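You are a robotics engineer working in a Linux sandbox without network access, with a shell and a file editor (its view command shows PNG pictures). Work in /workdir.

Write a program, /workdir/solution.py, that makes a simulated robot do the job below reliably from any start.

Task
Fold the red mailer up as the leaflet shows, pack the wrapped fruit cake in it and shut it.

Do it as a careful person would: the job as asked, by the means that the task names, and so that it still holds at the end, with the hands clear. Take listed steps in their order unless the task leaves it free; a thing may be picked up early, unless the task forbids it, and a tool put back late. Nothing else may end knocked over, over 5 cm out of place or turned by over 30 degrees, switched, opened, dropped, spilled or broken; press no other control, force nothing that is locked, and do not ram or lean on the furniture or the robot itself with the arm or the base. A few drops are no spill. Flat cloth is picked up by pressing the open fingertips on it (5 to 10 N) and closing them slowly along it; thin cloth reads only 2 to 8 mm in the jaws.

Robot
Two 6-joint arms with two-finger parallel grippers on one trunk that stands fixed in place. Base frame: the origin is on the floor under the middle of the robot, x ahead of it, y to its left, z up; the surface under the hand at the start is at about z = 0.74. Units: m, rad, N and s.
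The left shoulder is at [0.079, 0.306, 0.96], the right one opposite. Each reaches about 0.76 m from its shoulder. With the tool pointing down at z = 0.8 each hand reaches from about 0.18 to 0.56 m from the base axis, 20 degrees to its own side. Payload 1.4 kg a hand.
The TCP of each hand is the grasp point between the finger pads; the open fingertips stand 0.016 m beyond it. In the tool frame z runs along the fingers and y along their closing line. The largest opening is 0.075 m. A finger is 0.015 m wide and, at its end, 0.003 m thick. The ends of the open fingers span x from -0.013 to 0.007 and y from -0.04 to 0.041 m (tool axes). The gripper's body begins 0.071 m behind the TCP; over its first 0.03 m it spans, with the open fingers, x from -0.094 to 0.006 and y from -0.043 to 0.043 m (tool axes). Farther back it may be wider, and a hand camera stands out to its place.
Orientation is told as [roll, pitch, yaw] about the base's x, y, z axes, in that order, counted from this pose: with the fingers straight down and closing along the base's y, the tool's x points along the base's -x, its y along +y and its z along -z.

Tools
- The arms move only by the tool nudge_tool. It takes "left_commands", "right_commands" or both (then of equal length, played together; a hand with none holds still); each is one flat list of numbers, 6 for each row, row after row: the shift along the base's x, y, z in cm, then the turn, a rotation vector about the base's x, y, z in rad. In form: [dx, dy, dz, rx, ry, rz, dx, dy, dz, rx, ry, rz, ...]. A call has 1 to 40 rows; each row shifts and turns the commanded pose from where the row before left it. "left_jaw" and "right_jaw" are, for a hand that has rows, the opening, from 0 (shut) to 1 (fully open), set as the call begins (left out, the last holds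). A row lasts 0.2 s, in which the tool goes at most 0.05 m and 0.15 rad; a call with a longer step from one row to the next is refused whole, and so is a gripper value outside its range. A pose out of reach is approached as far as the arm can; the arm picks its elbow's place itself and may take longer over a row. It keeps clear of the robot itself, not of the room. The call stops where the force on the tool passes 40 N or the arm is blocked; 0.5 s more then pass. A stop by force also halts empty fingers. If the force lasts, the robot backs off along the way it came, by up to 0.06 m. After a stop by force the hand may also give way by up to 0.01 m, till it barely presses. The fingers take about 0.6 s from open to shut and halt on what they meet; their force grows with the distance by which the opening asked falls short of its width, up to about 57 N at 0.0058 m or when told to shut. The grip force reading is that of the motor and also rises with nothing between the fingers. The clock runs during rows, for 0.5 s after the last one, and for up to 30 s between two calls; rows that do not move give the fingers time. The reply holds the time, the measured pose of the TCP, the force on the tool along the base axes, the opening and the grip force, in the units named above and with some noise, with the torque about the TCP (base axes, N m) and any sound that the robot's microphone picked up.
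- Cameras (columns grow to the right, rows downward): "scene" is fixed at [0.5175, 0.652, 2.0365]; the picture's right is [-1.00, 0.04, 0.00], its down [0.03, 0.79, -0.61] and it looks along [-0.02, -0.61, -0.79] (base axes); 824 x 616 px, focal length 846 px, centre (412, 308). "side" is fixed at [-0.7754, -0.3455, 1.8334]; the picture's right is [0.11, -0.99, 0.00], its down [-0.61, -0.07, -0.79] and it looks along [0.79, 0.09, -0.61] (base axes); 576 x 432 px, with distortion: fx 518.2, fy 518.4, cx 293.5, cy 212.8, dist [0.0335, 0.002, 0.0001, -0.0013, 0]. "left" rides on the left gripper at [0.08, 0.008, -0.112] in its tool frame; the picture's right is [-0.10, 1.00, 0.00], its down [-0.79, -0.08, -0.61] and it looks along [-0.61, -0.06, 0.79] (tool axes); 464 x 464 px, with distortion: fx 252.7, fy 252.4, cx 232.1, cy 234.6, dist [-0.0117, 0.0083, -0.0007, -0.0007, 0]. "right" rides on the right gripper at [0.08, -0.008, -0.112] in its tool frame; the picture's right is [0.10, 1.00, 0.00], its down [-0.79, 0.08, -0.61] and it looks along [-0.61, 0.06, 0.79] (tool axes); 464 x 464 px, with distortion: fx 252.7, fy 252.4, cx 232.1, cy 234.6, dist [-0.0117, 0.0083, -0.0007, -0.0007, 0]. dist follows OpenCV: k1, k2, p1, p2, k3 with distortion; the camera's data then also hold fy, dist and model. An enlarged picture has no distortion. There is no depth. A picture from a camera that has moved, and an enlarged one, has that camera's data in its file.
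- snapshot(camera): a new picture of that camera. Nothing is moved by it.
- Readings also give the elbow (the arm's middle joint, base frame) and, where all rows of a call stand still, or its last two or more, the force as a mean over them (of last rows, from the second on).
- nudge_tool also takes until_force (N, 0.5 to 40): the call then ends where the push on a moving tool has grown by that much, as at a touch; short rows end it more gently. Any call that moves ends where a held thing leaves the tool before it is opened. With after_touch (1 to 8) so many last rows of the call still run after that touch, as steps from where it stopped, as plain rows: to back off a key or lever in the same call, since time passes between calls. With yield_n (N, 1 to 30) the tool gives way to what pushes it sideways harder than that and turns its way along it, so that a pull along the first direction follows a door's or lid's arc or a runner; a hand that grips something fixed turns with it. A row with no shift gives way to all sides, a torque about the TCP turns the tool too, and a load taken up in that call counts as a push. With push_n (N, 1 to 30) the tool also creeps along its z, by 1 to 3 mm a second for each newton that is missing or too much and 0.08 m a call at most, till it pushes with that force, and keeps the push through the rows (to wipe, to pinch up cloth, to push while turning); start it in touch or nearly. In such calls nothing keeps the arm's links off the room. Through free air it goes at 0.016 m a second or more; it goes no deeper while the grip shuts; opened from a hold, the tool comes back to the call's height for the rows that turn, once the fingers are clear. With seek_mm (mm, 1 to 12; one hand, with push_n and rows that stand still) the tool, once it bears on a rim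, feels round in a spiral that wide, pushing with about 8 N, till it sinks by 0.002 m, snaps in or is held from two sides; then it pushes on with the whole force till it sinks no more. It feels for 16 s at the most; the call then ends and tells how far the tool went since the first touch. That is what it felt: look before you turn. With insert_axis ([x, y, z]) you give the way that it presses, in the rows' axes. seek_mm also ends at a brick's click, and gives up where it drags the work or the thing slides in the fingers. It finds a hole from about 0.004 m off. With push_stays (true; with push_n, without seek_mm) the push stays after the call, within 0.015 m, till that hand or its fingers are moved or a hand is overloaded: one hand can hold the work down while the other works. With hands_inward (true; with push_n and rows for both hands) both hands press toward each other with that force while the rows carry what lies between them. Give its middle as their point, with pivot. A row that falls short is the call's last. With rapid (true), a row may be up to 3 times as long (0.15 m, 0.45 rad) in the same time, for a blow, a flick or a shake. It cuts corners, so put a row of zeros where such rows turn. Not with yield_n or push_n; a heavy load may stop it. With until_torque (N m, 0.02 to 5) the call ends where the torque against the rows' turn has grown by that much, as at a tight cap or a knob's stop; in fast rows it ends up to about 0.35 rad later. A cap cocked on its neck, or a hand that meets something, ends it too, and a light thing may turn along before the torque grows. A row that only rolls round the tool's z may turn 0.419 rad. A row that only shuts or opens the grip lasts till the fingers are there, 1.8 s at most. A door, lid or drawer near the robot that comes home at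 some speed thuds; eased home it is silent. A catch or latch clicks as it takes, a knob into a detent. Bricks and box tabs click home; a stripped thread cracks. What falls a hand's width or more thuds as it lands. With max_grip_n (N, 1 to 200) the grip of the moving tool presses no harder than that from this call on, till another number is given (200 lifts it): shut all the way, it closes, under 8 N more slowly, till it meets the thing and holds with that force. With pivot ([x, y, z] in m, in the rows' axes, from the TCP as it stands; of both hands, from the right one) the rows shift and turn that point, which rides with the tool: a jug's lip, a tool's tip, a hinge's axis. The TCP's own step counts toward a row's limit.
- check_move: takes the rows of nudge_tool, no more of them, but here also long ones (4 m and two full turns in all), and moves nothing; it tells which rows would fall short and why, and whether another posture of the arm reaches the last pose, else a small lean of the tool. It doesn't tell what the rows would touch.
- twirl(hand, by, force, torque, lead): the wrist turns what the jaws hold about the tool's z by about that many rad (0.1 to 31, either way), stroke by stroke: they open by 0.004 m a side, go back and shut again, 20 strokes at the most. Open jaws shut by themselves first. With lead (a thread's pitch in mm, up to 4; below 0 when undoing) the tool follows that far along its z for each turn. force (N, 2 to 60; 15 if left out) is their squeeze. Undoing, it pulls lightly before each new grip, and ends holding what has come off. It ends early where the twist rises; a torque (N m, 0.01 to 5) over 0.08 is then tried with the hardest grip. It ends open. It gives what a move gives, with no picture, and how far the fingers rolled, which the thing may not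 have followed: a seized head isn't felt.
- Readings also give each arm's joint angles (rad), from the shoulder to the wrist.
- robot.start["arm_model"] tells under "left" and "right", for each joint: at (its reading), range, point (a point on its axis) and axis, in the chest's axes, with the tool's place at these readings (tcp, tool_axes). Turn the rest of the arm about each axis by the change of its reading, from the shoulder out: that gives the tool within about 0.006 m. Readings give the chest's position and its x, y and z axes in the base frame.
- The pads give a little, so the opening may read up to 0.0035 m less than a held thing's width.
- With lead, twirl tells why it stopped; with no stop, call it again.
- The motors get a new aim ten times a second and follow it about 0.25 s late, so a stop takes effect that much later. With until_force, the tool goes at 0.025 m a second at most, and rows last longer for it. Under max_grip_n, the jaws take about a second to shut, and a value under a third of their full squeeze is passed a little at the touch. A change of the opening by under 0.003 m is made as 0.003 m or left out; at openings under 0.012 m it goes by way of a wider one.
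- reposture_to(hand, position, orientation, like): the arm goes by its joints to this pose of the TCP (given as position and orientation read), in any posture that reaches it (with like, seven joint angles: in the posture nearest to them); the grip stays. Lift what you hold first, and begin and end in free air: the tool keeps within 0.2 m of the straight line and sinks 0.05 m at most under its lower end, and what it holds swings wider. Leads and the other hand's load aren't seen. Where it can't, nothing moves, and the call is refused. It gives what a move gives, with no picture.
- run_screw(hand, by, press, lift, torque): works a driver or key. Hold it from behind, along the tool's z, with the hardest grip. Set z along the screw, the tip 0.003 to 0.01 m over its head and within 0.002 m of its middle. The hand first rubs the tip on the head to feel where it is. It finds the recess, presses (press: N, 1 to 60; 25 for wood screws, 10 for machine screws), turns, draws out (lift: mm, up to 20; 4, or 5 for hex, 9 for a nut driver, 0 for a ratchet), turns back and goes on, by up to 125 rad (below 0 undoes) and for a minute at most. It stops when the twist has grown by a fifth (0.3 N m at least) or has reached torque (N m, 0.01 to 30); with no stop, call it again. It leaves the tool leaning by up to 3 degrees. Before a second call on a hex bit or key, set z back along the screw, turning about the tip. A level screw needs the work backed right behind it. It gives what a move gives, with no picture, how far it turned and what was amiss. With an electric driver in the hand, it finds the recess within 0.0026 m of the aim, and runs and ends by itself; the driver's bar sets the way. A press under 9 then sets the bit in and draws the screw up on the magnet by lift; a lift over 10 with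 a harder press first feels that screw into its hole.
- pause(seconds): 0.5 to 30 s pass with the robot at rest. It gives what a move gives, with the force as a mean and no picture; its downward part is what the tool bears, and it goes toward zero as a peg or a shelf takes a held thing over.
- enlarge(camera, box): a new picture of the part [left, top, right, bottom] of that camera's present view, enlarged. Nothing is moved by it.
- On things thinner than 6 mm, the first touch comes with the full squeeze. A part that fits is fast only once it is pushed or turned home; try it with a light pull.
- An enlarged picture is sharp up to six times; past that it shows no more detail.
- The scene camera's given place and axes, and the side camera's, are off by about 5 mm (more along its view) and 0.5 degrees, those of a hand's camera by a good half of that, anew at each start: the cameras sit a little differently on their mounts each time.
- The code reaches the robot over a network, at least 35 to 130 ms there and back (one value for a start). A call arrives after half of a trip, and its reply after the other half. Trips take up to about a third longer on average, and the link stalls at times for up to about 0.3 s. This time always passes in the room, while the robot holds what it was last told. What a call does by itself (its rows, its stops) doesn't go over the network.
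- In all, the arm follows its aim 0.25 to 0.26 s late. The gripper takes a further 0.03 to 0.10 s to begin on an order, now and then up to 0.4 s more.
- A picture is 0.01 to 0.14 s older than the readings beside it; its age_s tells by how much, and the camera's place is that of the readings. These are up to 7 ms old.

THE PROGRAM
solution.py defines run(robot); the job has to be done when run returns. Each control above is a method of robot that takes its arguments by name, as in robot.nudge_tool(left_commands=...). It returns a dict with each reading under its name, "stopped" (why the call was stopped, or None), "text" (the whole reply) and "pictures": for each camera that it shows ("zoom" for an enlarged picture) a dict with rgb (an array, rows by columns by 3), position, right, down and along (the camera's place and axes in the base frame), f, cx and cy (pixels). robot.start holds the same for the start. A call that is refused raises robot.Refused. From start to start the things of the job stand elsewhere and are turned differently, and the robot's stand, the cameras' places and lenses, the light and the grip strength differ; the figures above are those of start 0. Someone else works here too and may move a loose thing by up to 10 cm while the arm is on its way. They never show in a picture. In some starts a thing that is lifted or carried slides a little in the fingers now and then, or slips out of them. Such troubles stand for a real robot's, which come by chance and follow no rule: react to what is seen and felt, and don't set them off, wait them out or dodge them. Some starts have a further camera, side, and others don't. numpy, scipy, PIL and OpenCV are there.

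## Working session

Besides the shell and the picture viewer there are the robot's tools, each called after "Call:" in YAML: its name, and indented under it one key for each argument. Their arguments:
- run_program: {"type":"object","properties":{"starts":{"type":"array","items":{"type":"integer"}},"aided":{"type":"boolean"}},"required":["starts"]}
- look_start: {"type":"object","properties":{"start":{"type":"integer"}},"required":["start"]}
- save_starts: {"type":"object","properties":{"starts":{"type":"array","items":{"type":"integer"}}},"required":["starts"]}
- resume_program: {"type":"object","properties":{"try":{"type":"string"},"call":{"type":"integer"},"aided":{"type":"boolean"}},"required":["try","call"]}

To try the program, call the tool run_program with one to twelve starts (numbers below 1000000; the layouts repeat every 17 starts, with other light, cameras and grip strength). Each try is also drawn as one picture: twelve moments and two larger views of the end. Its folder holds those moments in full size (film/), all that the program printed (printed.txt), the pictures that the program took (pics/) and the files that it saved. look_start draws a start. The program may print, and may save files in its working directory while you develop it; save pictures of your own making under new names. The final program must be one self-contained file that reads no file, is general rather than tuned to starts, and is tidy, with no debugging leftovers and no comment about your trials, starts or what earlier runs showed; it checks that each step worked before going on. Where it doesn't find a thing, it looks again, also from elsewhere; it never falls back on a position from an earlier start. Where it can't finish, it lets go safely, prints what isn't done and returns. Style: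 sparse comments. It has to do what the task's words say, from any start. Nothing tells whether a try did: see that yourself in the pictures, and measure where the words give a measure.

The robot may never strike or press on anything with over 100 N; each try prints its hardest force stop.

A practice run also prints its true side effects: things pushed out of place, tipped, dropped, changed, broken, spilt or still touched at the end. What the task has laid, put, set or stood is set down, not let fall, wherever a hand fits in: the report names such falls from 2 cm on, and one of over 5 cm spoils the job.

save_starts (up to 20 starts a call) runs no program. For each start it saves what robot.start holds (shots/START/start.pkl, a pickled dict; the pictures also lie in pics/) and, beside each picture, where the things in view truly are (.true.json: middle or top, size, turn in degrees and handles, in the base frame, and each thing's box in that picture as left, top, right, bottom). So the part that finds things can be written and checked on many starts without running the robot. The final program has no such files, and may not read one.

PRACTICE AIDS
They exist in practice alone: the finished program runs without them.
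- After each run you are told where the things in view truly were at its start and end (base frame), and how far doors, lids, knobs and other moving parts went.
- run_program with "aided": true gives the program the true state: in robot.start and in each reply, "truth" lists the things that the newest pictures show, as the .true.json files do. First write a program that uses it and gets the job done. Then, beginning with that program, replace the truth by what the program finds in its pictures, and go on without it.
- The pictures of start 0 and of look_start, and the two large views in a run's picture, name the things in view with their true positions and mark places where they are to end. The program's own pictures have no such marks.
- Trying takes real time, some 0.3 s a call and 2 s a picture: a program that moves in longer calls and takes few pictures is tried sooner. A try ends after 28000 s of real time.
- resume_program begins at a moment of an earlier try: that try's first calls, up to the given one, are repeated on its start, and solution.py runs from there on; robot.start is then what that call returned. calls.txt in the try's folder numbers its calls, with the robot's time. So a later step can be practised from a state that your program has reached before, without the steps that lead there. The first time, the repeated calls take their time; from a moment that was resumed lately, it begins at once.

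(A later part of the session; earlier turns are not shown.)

```bash
cd /workdir; ls; wc -l k1.py f1.py p1.py p2.py p3.py f2.py p4.py j1.py dev.py; cat j1.py
```

```text
b.sh
cal2.pkl
cal3.pkl
calfit.py
clean.py
col.py
d1.txt
d2.txt
dev.py
dev2.py
dry.py
e.py
e1.py
e2.py
e3.py
e4.py
e5.py
ed.py
ev.py
f1.py
f2.py
fake.py
fing.py
ik.py
j1.py
k1.py
lay.py
lays.py
lib0.py
lib1.py
mk.py
mom.py
mont.py
off.py
old
p1.py
p2.py
p3.py
p4.py
pics
reach.py
rec.py
rect0.py
room.py
runs
s1.py
s2.py
s3.py
s4.py
s5.py
s6.py
s7.py
shots
solution.py
st2.py
start0
stiff.py
stiff2.py
syn.py
t10.py
t11.py
t12.py
t13.py
t14.py
t15.py
t16.py
t17.py
t18.py
t19.py
t20.py
t21.py
t22.py
t23.py
t24.py
t25.py
t26.py
t27.py
t28.py
t29.py
t3.py
t30.py
t31.py
t32.py
t33.py
t34.py
t35.py
t36.py
t37.py
t38.py
t39.py
t4.py
t40.py
t41.py
t42.py
t43.py
t44.py
t45.py
t46.py
t47.py
t48.py
t5.py
t6.py
t7.py
t8.py
t9.py
top.py
v
vis0.py
x1.py
x2.py
x3.py
x4.py
x5.py
x6.py
  316 k1.py
  369 f1.py
  165 p1.py
   90 p2.py
  149 p3.py
  192 f2.py
  156 p4.py
  258 j1.py
  124 dev.py
 1819 total


LOST = 0.3


class Job:
    """Takes the leaflet's steps in their order, and looks after each whether it worked."""

    def __init__(self, robot):
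        self.rig = Hands(robot, robot.start)
        self.eyes = Eyes(robot, self.rig)
        self.pose = self.cake = self.first_cake = self.room = self.views = None
        self.packed = False

    def withdraw(self):
        """Brings the hands to their ready poses, first the one that is farther over."""
        rig = self.rig
        rig.set_frame(np.clip(self.pose, (375, -130, -8), (430, 95, 8)))
        for side in sorted(SIDES, key=lambda s: s * rig.aim[s][0][1]):
            rig.go(side, ready(side, self.packed))
        return self.eyes.views_from({s: ready(s, self.packed) for s in SIDES})

    def back_off(self):
        """Frees both hands after a mishap."""
        rig = self.rig
        for side in SIDES:
            if rig.opening(side) > 0.5:
                with suppress(Trouble):
                    rig.grip(side, min(rig.opening(side) + 20, JAWS))
        for side in sorted(SIDES, key=lambda s: -rig.aim[s][0][2]):
            if rig.aim[side][0][2] < 200:
                with suppress(Trouble):
                    point, R, _ = rig.aim[side]
                    rig.go(side, (point - 50 * R[:, 2] + 10 * Z, R), step=15)
                with suppress(Trouble):
                    point = rig.aim[side][0]
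                    rig.go(side, (np.r_[point[:2], max(point[2], 130)], None), step=15, hold=3)

    def look(self, outcome={}):
        """Finds the mailer and its folds anew, and makes its frame that of the hands."""
        rig, views = self.rig, self.withdraw()
        for pose in (behind, before):
            views += self.eyes.views_from({s: pose(s) for s in SIDES})
            rig.move({s: [ready(s, self.packed)] for s in SIDES})
        doubt, pose, angles = find_mailer(views, self.pose, rig.angles, outcome)
        if doubt > LOST:
            doubt, pose, angles = find_mailer(self.eyes.overview(), self.pose, rig.angles, outcome, 260)
            self.withdraw()
        if doubt > LOST:
            raise Trouble('the mailer was lost from sight')
        self.pose, rig.angles, self.views = pose, angles, views
        seen = None if self.packed else find_cake(views, self.cake, (120, 120))
        if seen is not None and np.linalg.norm((seen - self.cake)[:2]) > 15:
            self.cake = seen
        rig.set_frame(self.pose)

    def look_for_cake(self, views):
        for pictures in (lambda: views, self.eyes.overview, lambda: self.eyes.circle((620, 50))):
            seen = find_cake(pictures(), (550, 0, 0), (300, 500))
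            if seen is not None:
                self.cake = seen
                return
        raise Trouble('the cake was not found')

    def holds_cake(self):
        """Whether the last look showed the cake lying along the mailer's floor."""
        seen = find_cake(self.views, self.pose + (0, 0, 90), (33, 33))
        self.cake = self.cake if seen is None else seen
        corners = (level(placed(CAKE_OUTLINE, self.cake)[0] - self.pose[:2], 0) @ turn(Z, self.pose[2]))[:, :2]
        return bool((np.abs(corners) < (68, 108)).all())

    def map_room(self):
        things = self.eyes.poses[0], self.first_cake
        self.room = Room(*table_votes(self.eyes.views, *things), *things)

    def reach_cake(self, ways):
        """Comes over the cake until it is seen to lie still; tells the first hand and way that are in reach, or None."""
        rig, sides = self.rig, SIDES
        for attempt in range(6):
            rig.set_frame(self.cake)
            side, path = next(((s, path) for s, path in ways() if s in sides and rig.reaches(s, *path)), (None, None))
            if not side:
                if attempt:
                    rig.go(sides[0], over(rig.aim[sides[0]][:2], 70))
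                return None
            if not attempt:
                stand_aside(rig, -side)
                rig.go(side, over(path[0], 85), jaws=JAWS)
            sides, seen = [side], find_cake(self.eyes.views_from({side: path[0]}), self.cake, (110, 110))
            if seen is None:
                rig.go(side, over(path[0], 85))
                self.look_for_cake(self.withdraw())
                raise Trouble('the cake was not where it had been')
            seen = aligned(seen, self.cake)
            still, self.cake = np.abs(seen - self.cake).max() < 4, seen
            if still:
                rig.set_frame(self.cake)
                return side, path[1:]
        raise Trouble('the cake does not lie still')

    def park_cake(self, needed, later):
        rig = self.rig
        packer, goal = self.room.parking(self.cake, needed, later, {s: rig.arms[s].points[0] for s in SIDES})
        if found := self.reach_cake(lambda: grasps((packer, -packer), CAKE_GRASPS[2:])):
            side, (grasp,) = found
            grip_cake(rig, side, grasp)
            self.cake = shift_cake(rig, side, grasp, self.cake, goal)
            return
        for ways, fetch in FETCHES:
            if found := self.reach_cake(lambda: ways(rig)):
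                fetch(rig, *found)
                return self.look_for_cake(self.withdraw())
        raise Trouble('the cake lies out of reach')

    def packer(self, pose):
        return LEFT if (self.cake - pose) @ heading(pose[2] + 90) > 0 else RIGHT

    def packing_grasps(self, pose):
        return grasps([self.packer(pose)], CAKE_GRASPS[:4])

    def pack_cake(self):
        rig = self.rig
        found = self.reach_cake(lambda: self.packing_grasps(self.pose))
        if not found:
            tray = self.room.needed(self.pose, {'pack': self.pose})
            return self.park_cake(tray, tray)
        side, (grasp,) = found
        grip_cake(rig, side, grasp)
        rig.set_frame(self.pose)
        lay_cake(rig, side)

    def succeeds(self, action, *arguments):
        try:
            action(*arguments)
            return True
        except Trouble as trouble:
            print(f'Trying again: {trouble}')
            self.back_off()
            return False

    def try_to(self, action, *arguments, outcome={}):
        self.succeeds(action, *arguments)
        if not any(self.succeeds(self.look, outcome) for _ in range(3)):
            raise Trouble('the mailer could not be seen')

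    def in_the_way(self, needed, margin):
        return not self.packed and needed(placed(CAKE_OUTLINE, self.cake)).min() < margin

    def slide(self, goal):
        route = self.room.route(self.pose, goal)
        self.pose = carry(self.rig, route) if self.rig.angles['front'] > 60 else drag(self.rig, self.room, route)

    def ground(self, stage):
        """Clearance from the ground that is needed for a stage, and from that needed later on."""
        room, stages = self.room, ['edge', 'flat'] if stage == 'edge' else [stage]
        return room.needed(self.pose, {name: room.goals[name] for name in stages}), room.needed(room.home, {'work': room.home})

    def arrange(self, stage):
        """Gets the cake out of the way and the mailer to where the stage needs it."""
        room, margin = self.room, 12
        for _ in range(12):
            if room.suits(stage, self.pose) and not self.in_the_way(room.needed(self.pose, {stage: self.pose}), margin):
                return
            needed, later = self.ground(stage)
            if self.in_the_way(needed, margin):
                self.try_to(self.park_cake, needed, later)
                margin -= 3
            else:
                self.try_to(self.slide, room.goals[stage])
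        raise Trouble('the mailer and the cake could not be put in place')

    def fetch_cake(self):
        """Brings a far cake within reach while no lid stands before it."""
        for _ in range(5):
            self.rig.set_frame(self.cake)
            if any(self.rig.reaches(side, *path) for side, path in self.packing_grasps(self.room.home)):
                return
            self.try_to(self.park_cake, *self.ground('edge'))

    def fold(self, what, stage, least, outcome, action, *arguments):
        """Repeats an action until the folds that it is to make are seen to stand."""
        for _ in range(4):
            if all(self.rig.angles[name] >= angle for name, angle in least.items()):
                return
            if stage:
                self.arrange(stage)
            self.try_to(action, self.rig, *arguments, outcome=outcome)
        if any(self.rig.angles[name] < angle for name, angle in least.items()):
            raise Trouble(f'{what} would not stay folded')

    def set_out(self):
        eyes = self.eyes
        eyes.survey()
        self.pose = eyes.poses[0]
        self.look_for_cake(eyes.views)
        self.first_cake = self.cake
        self.map_room()
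        self.withdraw()
        self.arrange('edge')
        self.fetch_cake()
        eyes.study(self.pose, self.room.home)
        self.pose = eyes.poses[-1]
        self.map_room()
        self.look()

    def raise_ends(self):
        edge = self.room.edge
        self.fold('the front wall', 'edge', {'front': 72}, {'front': 84, ('front ear', LEFT): -5, ('front ear', RIGHT): -5}, fold_front_wall, edge, 156)
        self.fold('the back wall', 'flat', {'back': 22}, {'back': 31, 'front': 78}, break_back_crease, self.room.near)
        self.fold('the back wall', None, {'back': 72}, {'back': 88, ('back ear', LEFT): -13, ('back ear', RIGHT): -13}, crease_back_wall, edge, 150)
        self.fold('the front wall', None, {'front': 62}, {'front': 84}, fold_front_wall, edge, 156)

    def turn_in_ears(self):
        for wall in ('back', 'front'):
            for side in SIDES:
                ear = f'{wall} ear', side
                self.fold('an ear', 'work', {ear: 60}, {ear: 87, wall: 72}, fold_ear, side, wall, self.room.edge, 160 if wall == 'back' else 155)

    def lock_sides(self):
        sides = self.room.edge, -self.room.edge
        for side in sides:
            self.fold('a side wall', 'work', {('outer', side): 22}, {('outer', side): 33, 'front': 83}, crease_side, side)
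        for side in sides:
            locked = {('outer', side): 90, ('rim', side): 81, ('inner', side): 98, ('front ear', side): 90, ('back ear', side): 90, 'front': 89, 'back': 89}
            self.fold('a side wall', 'work', {('outer', side): 82}, locked, roll_side, side)

    def pack(self):
        for _ in range(7):
            if self.packer(self.pose) == self.room.edge:
                self.arrange('pack')
            self.try_to(self.pack_cake)
            self.packed = self.holds_cake()
            if self.packed:
                return
        raise Trouble('the cake could not be packed')

    def shut(self):
        side = self.room.near
        for s in SIDES:
            self.fold('a lid wing', 'work', {('wing', s): 80}, {('wing', s): 90}, fold_wing, s, 152)
        self.fold('the tuck flap', 'work', {'flap': 50}, {'flap': 62, 'lid': -4}, crease_flap, side, 114)
        self.fold('the lid', None, {'lid': 35}, {'lid': 50}, crease_lid, side)
        self.fold('the lid', None, {'lid': 85, 'flap': 80}, {'lid': 90, 'flap': 90}, tuck_flap, side)


def run(robot):
    job = Job(robot)
    steps = [('finding the mailer and the cake', job.set_out), ('raising the front and back wall', job.raise_ends),
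             ('turning in the ears', job.turn_in_ears), ('locking the side walls', job.lock_sides),
             ('packing the cake', job.pack), ('shutting the lid', job.shut)]
    try:
        while steps:
            steps[0][1]()
            steps.pop(0)
        print('The cake is packed and the mailer is shut.')
    except (Trouble, robot.Refused) as trouble:
        job.back_off()
        print(f'Stopped, as {trouble}. Not done: {", ".join(name for name, _ in steps)}.')
```

```bash
cd /workdir; cat f1.py
```

```text
def sole(R, opening=0.0):
    """How far the lowest corner of the fingertips lies below their middle."""
    return 6 * abs(R[2, 0]) + (opening / 2 + 3) * abs(R[2, 1])


def blend(x, knots, axes):
    """Tool axes part way along a list of them."""
    place = np.interp(x, knots, range(len(knots)))
    i = min(int(place), len(knots) - 2)
    return rot((place - i) * rotvec(axes[i + 1] @ axes[i].T)) @ axes[i]


def normal(panel, angles):
    return placement(panel, angles)[0][:, 2]


def press(rig, side, point, R, force):
    """Comes down on the card with shut fingers and keeps leaning on it."""
    point = point + sole(R) * Z
    rig.go(side, (point + 12 * Z, R))
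    rig.go(side, (point - 3.5 * Z, R), step=4, hold=1, tag='touch')
    rig.go(side, (point - force / 7 * Z, R, -force * Z), hold=1, tag='press')
    if rig.tip(side)[0][2] < point[2] - 16:
        raise Trouble('a finger slid off the card')


def release(rig, side, height=110):
    point, R, _ = rig.aim[side]
    rig.go(side, (point + 5 * Z, R), (point + 18 * Z, R), (np.r_[point[:2], height], R))


def hold_flat(rig, side):
    R = hand(side, 170, 8)
    rig.go(side, (at(side, 0, 205, 100), R), (on('floor', at(side, 0, 205, 20), rig.angles), R), jaws=0)
    press(rig, side, at(side, 0, 205, CARD), R, 22)


def inside(side):
    return hand(side, 180, 24, 180)


def hold_floor(rig, side):
    R = inside(side)
    rig.go(side, (at(side, -45, 130, 170), R), (at(side, -35, 62, 110), R), (at(side, -22, 62, 45), R), jaws=0)
    press(rig, side, at(side, -10, 62, CARD), R, 12)


def leave_floor(rig, side):
    point, R, _ = rig.aim[side]
    rig.go(side, (point + 5 * Z, R), (point + (-10, 0, 45), R), (point + (-25, 0, 110), R), (at(side, -45, 130, 170), R))


def hold_rim(rig, side):
    R = hand(side, 180, 34, 100)
    rig.go(side, (at(side, -30, 190, 170), R), (at(side, -20, 150, 130), R), (at(side, 0, 112, 90), R), jaws=0)
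    press(rig, side, at(side, 0, 103, 66.5), R, 24)


def leave_rim(rig, side):
    point, R, _ = rig.aim[side]
    rig.go(side, (point, R), (point + 8 * Z, R), (at(side, 0, 112, 90), R), (at(side, -20, 150, 130), R), (at(side, -30, 190, 170), R))


def take_front(rig, side, y, lean=0, force=35):
    """Grips the standing front wall by its faces; a mailer that has rocked onto its lid is set level."""
    def grasp(floor, reach):
        angles = {**rig.angles, 'floor': floor}
        return on('front', at(side, -61.5 - reach, y, 1.5), angles), turn(Y, floor + angles['front'] - 90) @ hand(side, 90, lean)

    rocked = rig.angles['floor']
    above, R = grasp(rocked, 85)
    rig.go(side, (above + 50 * Z, R), (above, R), jaws=32)
    rig.go(side, grasp(rocked, 24), hold=1)
    rig.grip(side, 0, force)
    if not 0.5 < rig.opening(side) < 6:
        raise Trouble('the front wall is not in the fingers')
    if rocked > 4:
        rig.go(side, grasp(rocked / 2, 24), grasp(0, 24), step=15)
    return grasp(0, 24)


def let_go(rig, side, opening=28, lift=75):
    point, R, _ = rig.aim[side]
    rig.go(side, (point, R))
    rig.grip(side, opening)
    rig.go(side, (point - lift * R[:, 2], R), tag='let go')


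def on_front(side, angle, force=4.2):
    """A fingertip on the free edge of the front wall, later on its outside."""
    angles = {'front': angle}
    along, _, square = placement('front', angles)[0].T
    if angle < 90:
        point = on('front', at(side, -124, 78, 0), angles) - (np.interp(angle, [30, 70], [-1, 4]), 0, np.interp(angle, [30, 70], [20, 14]))
    else:
        point = on('front', at(side, -112, 78, -4), angles)
    R = turn(Y, np.interp(angle, [30, 70], [-20, 0])) @ hand(side, 90, 25)
    return point, R, force * (square + along * np.interp(angle, [15, 70], [1.8, 0]))


def fold_front_wall(rig, side, top):
    """Lifts the wall by the corner that juts over the table's edge, and bends it far past upright."""
    first = max(rig.angles['front'], 0)
    start, R, _ = on_front(side, first, 0)
    holding = hand(-side, 180, 25)
    rig.move({-side: [(at(side, 20, 15, 70), holding)], side: [(at(side, -135, 88, 100), R)]}, jaws=0)
    press(rig, -side, at(side, 20, 15, CARD), holding, 20)
    rig.go(side, (start + at(side, -14, 6, 40), R), (start + at(side, -12, 6, 0), R), step=20)
    rig.go(side, *[(start, R, force * X) for force in np.linspace(0, 7 if first < 20 else 1, 5)], step=4, hold=1, tag='edge')
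    angles = np.r_[np.linspace(3, 60, 16), np.linspace(70, top, 12)]
    rig.go(side, *[on_front(side, a, np.interp(a, [120, 156], [4.2, 7.5])) for a in angles if a > first], tag='arc')
    rig.wait(10)
    rig.go(side, *[on_front(side, a, f) for a, f in ((148, 3), (140, 2), (125, 1.5), (110, 1), (95, 0), (80, 0))], tag='off')
    rig.move({s: [(rig.aim[s][0] + 5 * Z, None), (np.r_[rig.aim[s][0][:2], 110], None)] for s in SIDES}, tag='front done')


def behind_lid(side, angle, moment=1.0, x=None):
    """A fingertip on the outside of the lid, bending the back wall to this angle."""
    x = x or np.interp(angle, [20, 80, 95, 112], [280, 262, 258, 232])
    angles = {'back': angle, 'lid': min(moment, 1) * np.interp(x, [124, 260], [0, 11])}
    point = on('lid', at(side, x, 55, np.interp(angle, [20, 80, 112], [-20, -14, -3])), angles)
    axes = [hand(side, *way) for way in ((218, 56, 133), (160, 50, 115), (105, 14, 70), (120, 10, 150))]
    return point, blend(angle, [50, 90, 115, 145], axes), moment * 270 / (x - 61.5) * normal('lid', angles)


def beside_lid(side, angle, y=175):
    point, R, _ = behind_lid(side, angle, 0)
    return at(side, point[0], y, point[2]), R


def break_back_crease(rig, side):
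    """One hand pins the back wall, the other swings the floor up by the front wall; let down again, the lid stands off the table."""
    grip, R = take_front(rig, side, 50, 25)
    pinning, hinge, foot = hand(-side, 90, 26, 120), np.array([61.5, 0, 1.5]), np.array([-61.5, 0, 1.5])
    rig.go(-side, (at(-side, 95, 75, 110), pinning), jaws=0)
    press(rig, -side, at(-side, 95, 55, CARD), pinning, 24)

    def swung(angle, strain=0.0):
        floor, wall = turn(Y, angle), turn(Y, min(angle, 22))
        return hinge + floor @ (foot - hinge) + wall @ (grip - foot), wall @ R, 3 * strain * floor[:, 2]

    rig.go(side, *[swung(a, 1) for a in np.linspace(6, 68, 9)], step=20, tag='swung')
    rig.wait(9)
    rig.go(side, *[swung(a) for a in (58, 47, 36)], step=20, tag='eased')
    rig.go(-side, (None, None), (rig.aim[-side][0] + 20 * Z, None), (at(-side, 85, 130, 150), pinning), tag='released')
    rig.go(side, *[swung(a) for a in (26, 15, 6, 0)], step=15, tag='lowered')
    let_go(rig, side, JAWS, 120)


def crease_back_wall(rig, side, top):
    start = min(rig.angles['back'] - 6, 75)
    hold_flat(rig, -side)
    rig.go(side, (at(side, 60, 215, 190), hand(side, 170, 40, 120)), beside_lid(side, start), jaws=0)
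    rig.go(side, behind_lid(side, start, 0), tag='under')
    rig.go(side, *[behind_lid(side, a, np.interp(a, [start, 100], [0, 1])) for a in np.linspace(start, 122, 10)], tag='arc')
    slide = [behind_lid(side, 122, 0.8, x) for x in (200, 170, 140, 113)]
    rig.go(side, *slide, step=15, tag='slid')
    rig.go(side, *[behind_lid(side, a, np.interp(a, [122, 156], [0.9, 1.45]), 113) for a in np.linspace(126, top, 6)], tag='pressed')
    rig.wait(10)
    rig.go(side, *[behind_lid(side, a, 0.6, 113) for a in (top - 8, 136, 128)], *slide[::-1],
           *[behind_lid(side, a, np.interp(a, [90, 140], [0, 1])) for a in (122, 114, 106, 100, 94, 88, 82, 78)], tag='off')
    rig.go(side, beside_lid(side, 78, 190))
    release(rig, -side)


def on_ear(side, wall, angles, angle, moment=1.0):
    """A fingertip on the outside of an ear, bending it to this angle. The back ear is pushed low, or its wall would give."""
    ear = (f'{wall} ear', side)
    angles = {**angles, ear: angle}
    if wall == 'back':
        R = blend(angle, [0, 70, 140], [hand(side, 200, 54, 108), hand(side, 208, 54, 118), hand(side, 222, 54, 138)])
        x, y = np.interp(angle, [40, 100], [73.5, 93.5]), np.interp(angle, [40, 100], [148, 141])
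    else:
        angles[wall] += moment * np.interp(angle, [95, 145], [max(90 - angles[wall], 6), 0])
        R, x, y = hand(side, 242, 12, 125), np.interp(angle, [50, 110], [-88, -95.5]), 142
    return on(ear, at(side, x, y, -4), angles), R, moment * 2.3 * normal(ear, angles)


def fold_ear(rig, side, wall, edge, top):
    """A side panel that may jut over the table's edge is never pressed."""
    (hold_flat if side == edge else hold_floor)(rig, -side)
    start, R, _ = on_ear(side, wall, rig.angles, 0, 0)
    if wall == 'back':
        start = start + 32 * X
        way = [at(side, 30, 195, 110), at(side, start[0], 178, 70), at(side, start[0], 165, 25), start]
    else:
        start = start - 36 * X
        way = [np.r_[start[:2], 100], start]
    rig.go(side, *[(point, R) for point in way], jaws=0, tag='at ear')
    rig.go(side, *[on_ear(side, wall, rig.angles, a, np.interp(a, [-10, 10], [0, 1])) for a in np.linspace(-10, top, 14)], tag='ear')
    rig.wait(10)
    path = [on_ear(side, wall, rig.angles, a, np.interp(a, [85, top], [0, 1])) for a in np.linspace(top - 10, 75, 6)]
    point, R, _ = path[-1]
    rig.go(side, *path, (point - 75 * R[:, 2], R), tag='off')
    (release if side == edge else leave_floor)(rig, -side)


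def hold_upright(rig, side, y, lean, force):
    """Grips the front wall, sets it upright and presses the mailer down by it."""
    grip, R = take_front(rig, side, y, lean, 200)
    foot, upright = np.array([-61.5, 0, 1.5]), turn(Y, 90 - rig.angles['front'])
    grip, R = foot + upright @ (grip - foot), upright @ R
    rig.go(side, (grip, R, -force * Z), tag='upright')
    return grip, R


def crease_side(rig, side, top=64):
    """Rolls the mailer over the foot of a side wall, so that the table bends that wall up."""
    grip, R = hold_upright(rig, side, 68, -12, 4)
    hinge = at(side, 0, 108.2, 0)

    def rolled(angle, moment):
        roll = turn(X, -side * angle)
        point = hinge + roll @ (grip - hinge)
        return point, roll @ R, np.r_[0, 0, -4, push(-4 * Z, hinge - point)[3] - side * 0.17 * moment, 0, 0]

    rig.go(side, *[rolled(a, 1) for a in np.linspace(8, top, 8)], tag='rolled')
    rig.wait(8)
    rig.go(side, *[rolled(a, a > 40) for a in np.linspace(top - 8, 0, 8)], (grip, R), tag='back')
    let_go(rig, side)


def over_wall(side):
    """The inner fingertip's way up a side panel and over the wall's top, with the force it needs."""
    for a in (25, 35, 47, 60, 75, 88):
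        c, s, _ = heading(a)
        yield at(side, -8, 108 + 125 * c + np.interp(a, [25, 35, 60], [14, 0, 4]), 125 * s - 20), 1.3 * (a > 30) * at(side, 0, -1, c)
    for a in (0, 20, 40, 60, 80, 100, 115):
        c, s, _ = heading(a)
        yield at(side, -8, 106 - 41 * s + 3 * c, 66 + 41 * c + 3 * s), 3.7 * at(side, 0, -c, -s)


def square_back_wall(rig, side):
    """Folding the ears has opened the wall; while it leans, they stand too high for the inner wall to pass."""
    start = min(rig.angles['back'] - 10, 68)
    rig.go(side, (at(side, 0, 210, 190), hand(side, 170, 40, 120)), beside_lid(side, start), behind_lid(side, start, 0), jaws=0, tag='behind')
    rig.go(side, *[behind_lid(side, a, 0.3) for a in (72, 84, 94)], hold=8, tag='squared')
    rig.go(side, behind_lid(side, 85, 0), step=8)
    rig.go(side, behind_lid(side, 72, 0), beside_lid(side, 72, 190), (at(side, 0, 230, 190), hand(side, 170, 40, 120)), tag='off')


def seat_tabs(rig, side):
    """Squeezes the double wall, then strokes it downward with a light grip until the tabs click into their slots."""
    R, before = inside(side), rig.clicks
    rig.go(side, (at(side, -8, 104, 19), R), jaws=0, hold=4, tag='squeeze'); st(rig, side)
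    width = rig.opening(side)
    for tighter in (0.3, 0.8, 0, 1.3) * 2:
        rig.go(side, (at(side, -8, 105, 20), R), jaws=14, hold=3, tag='open'); st(rig, side)
        rig.grip(side, width - tighter); rig.say('again', [side]); st(rig, side)
        rig.go(side, (at(side, -8, 105, 11), R, -6 * Z), step=2, hold=2, tag='slide'); st(rig, side)
        if rig.clicks >= before + 2:
            return


def roll_side(rig, side):
    """Raises a side wall, rolls its inner wall over the ears and presses the tabs home."""
    grip, held = hold_upright(rig, -side, 62, 28, 12)
    square_back_wall(rig, side)
    R, half, path = inside(side), at(side, 0, 25.5, 0), []
    for i, (point, force) in enumerate(over_wall(side)):
        lean = turn(X, -side * np.interp(i, [2, 6], [25, 0]))
        path.append((point + lean @ half, lean @ R, push(force, -lean @ half)))
    rig.go(side, (np.r_[path[0][0][:2], 150], path[0][1]), path[0], jaws=48, tag='outside')
    rig.go(side, *path[1:], step=20, tag='roll')
    for opening, z in ((44, 35), (37, 22), (29, 17)):
        rig.go(side, (at(side, -8, 110.5 - opening / 2, z), R), jaws=opening, tag='close')
    rig.go(-side, (grip, held), tag='eased')
    seat_tabs(rig, side)
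    rig.go(side, (at(side, -8, 105, 12), R), (at(side, -8, 105, 85), R), jaws=26, tag='up')
    rig.grip(side, 0, hold=2)
    press(rig, side, at(side, -8, 103, 66.5), R, 22)
    rig.go(side, (None, None), (at(side, -8, 105, 90), R), (at(side, -25, 105, 120), R), (at(side, -45, 150, 170), R), tag='pressed')
    let_go(rig, -side)


def on_wing(side, angles, angle, moment=1.0):
    """A fingertip on the outside of a lid wing, bending it to this angle."""
    wing = ('wing', side)
    angles = {**angles, wing: angle, 'lid': angles['lid'] + 8 * moment * heading(angle)[0]}
    R = blend(angle, [0, 70], [hand(side, 228, 42, 122), hand(side, 232, 34, 122)])
    return on(wing, at(side, 180, 139, -5), angles), R, moment * 3.5 * normal(wing, angles)


def fold_wing(rig, side, top):
    grip, held = take_front(rig, -side, 45, 25)
    rig.go(-side, (grip, held, -8 * Z), tag='holding')
    start, R, _ = on_wing(side, rig.angles, 0, 0)
    rig.go(side, (at(side, 10, 190, 140), R), (at(side, start[0] + 10, 172, 122), R), (start + 11 * X, R), jaws=0, tag='at wing')
    rig.go(side, *[on_wing(side, rig.angles, a, min(1, a / 12)) for a in np.linspace(0, top, 12)], tag='wing')
    rig.wait(8)
    path = [on_wing(side, rig.angles, a, np.interp(a, [85, top], [0, 1])) for a in np.linspace(top - 10, 70, 6)]
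    rig.go(side, *path, (at(side, -20, 190, 150), None), tag='off')
    let_go(rig, -side)


def on_flap_edge(side, lid, flap, strain=0.0):
    """The tuck flap's free edge between the fingers."""
    angles = {'back': 90, 'lid': lid, 'flap': flap}
    into, across = -at(side, *heading(18)), -side * Z
    R = placement('flap', angles)[0] @ np.c_[np.cross(across, into), across, into]
    return on('flap', at(side, 268, 55, 1.5), angles), R, strain * np.r_[-3.6 * normal('lid', angles), -0.2 * Y]


def crease_flap(rig, side, top):
    hold_rim(rig, -side)
    grip, R, _ = on_flap_edge(side, rig.angles['lid'], max(rig.angles['flap'], 20))
    rig.go(side, (at(side, -20, 130, 250), R), (grip - 45 * R[:, 2], R), jaws=64, tag='over flap')
    rig.go(side, (grip, R), hold=1)
    rig.grip(side, 0, 35)
    if not 0.5 < rig.opening(side) < 8:
        raise Trouble('the tuck flap is not in the fingers')
    rig.go(side, *[on_flap_edge(side, *way) for way in ((-5, 50, 0.6), (-12, 75, 1), (-24, 95, 1), (-36, top, 1))], hold=2, tag='creased')
    rig.wait(5)
    back = ((-27, 100, 0.6), (-15, 80, 0.2), (0, 62, -0.3), (12, 60, -0.3), (0, 60, 0))
    rig.go(side, *[on_flap_edge(side, *way) for way in back], step=20, tag='relaxed')
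    rig.grip(side, 50)
    grip, R, _ = rig.aim[side]
    rig.go(side, (grip - 55 * R[:, 2], R), tag='let go')
    leave_rim(rig, -side)


def on_lid(side, angle, moment=1.0):
    """A fingertip on the outside of the lid."""
    angles = {'back': 90, 'lid': angle}
    point = on('lid', at(side, 226, -15, np.interp(angle, [0, 30], [-15, -4.5])), angles)
    return point, hand(side, 90, 32, 130), moment * 2.8 * normal('lid', angles)


def crease_lid(rig, side):
    hold_rim(rig, -side)
    first = rig.angles['lid'] - 5
    start, R, _ = on_lid(side, first, 0)
    rig.go(side, (at(side, 20, 20, 255), R), (np.r_[start[:2] - (10, 0), 228], R), (start, R), jaws=0, tag='behind')
    rig.go(side, *[on_lid(side, a, np.clip(a / 10, 0, 1)) for a in np.linspace(first + 5, 85, 14)], step=25, tag='lid')
    rig.wait(8)
    rig.go(side, *[on_lid(side, a, 0) for a in (75, 60, 45, 35)], step=15, tag='eased')
    rig.go(side, (rig.aim[side][0] + 50 * Z, None))
    leave_rim(rig, -side)


def on_flap(side, lid, flap, strain=0.85, reach=31):
    """A fingertip on the outside of the tuck flap, with the force that holds flap and lid at these angles."""
    angles = {'back': 90, 'lid': lid, 'flap': flap}
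    along, _, square = placement('flap', angles)[0].T
    bend = 5 * (flap - 57) / reach
    pull = (7 * (lid - 46) - bend * (reach + 119 * heading(flap)[0])) / 119
    return on('flap', at(side, 243.6 + reach, -15, -4.5), angles), hand(side, 90, 32, 130), strain * (bend * square + pull * along)


def tuck_flap(rig, side):
    """Bends the flap in behind the front wall, then presses the lid down."""
    hold_rim(rig, -side)
    start, R, _ = on_flap(side, rig.angles['lid'], rig.angles['flap'], 0)
    rig.go(side, (start + at(side, -8, 40, 80), R), (start + (-8, 0, 30), R), (start + (-4, 0, 10), R), jaws=0)
    rig.go(side, (start, R), step=15, tag='on flap')
    spot, held, down = rig.aim[-side]
    for way in ((60, 70), (64, 80), (61, 90), (57, 100), (57, 108), (64, 108), (72, 105)):
        point, R, force = on_flap(side, *way)
        rig.move({side: [(point, R, force)], -side: [(spot, held, down[:3] - 0.5 * force[0] * X)]}, step=6, hold=1, tag=str(way))
    rig.move({side: [(point + (-3, 0, 0), R), (point + (-16, 0, 6), R)], -side: [(spot, held, down)]}, step=5, tag='eased')
    rig.go(side, ((-75, 0, 135), R), tag='off')
    rig.go(side, ((-35, 0, 135), R), ((-45, 0, 74), R, -2 * Z), step=10, tag='down')
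    leave_rim(rig, -side)
    rig.go(side, ((-48, 0, 69), R, -8 * Z), step=5, tag='shut')
    rig.wait(10)
    rig.go(side, ((-48, 0, 74), R), ((-48, 0, 87), R), step=2, tag='eased')
    rig.go(side, (at(side, -70, 60, 160), R), tag='up')
```

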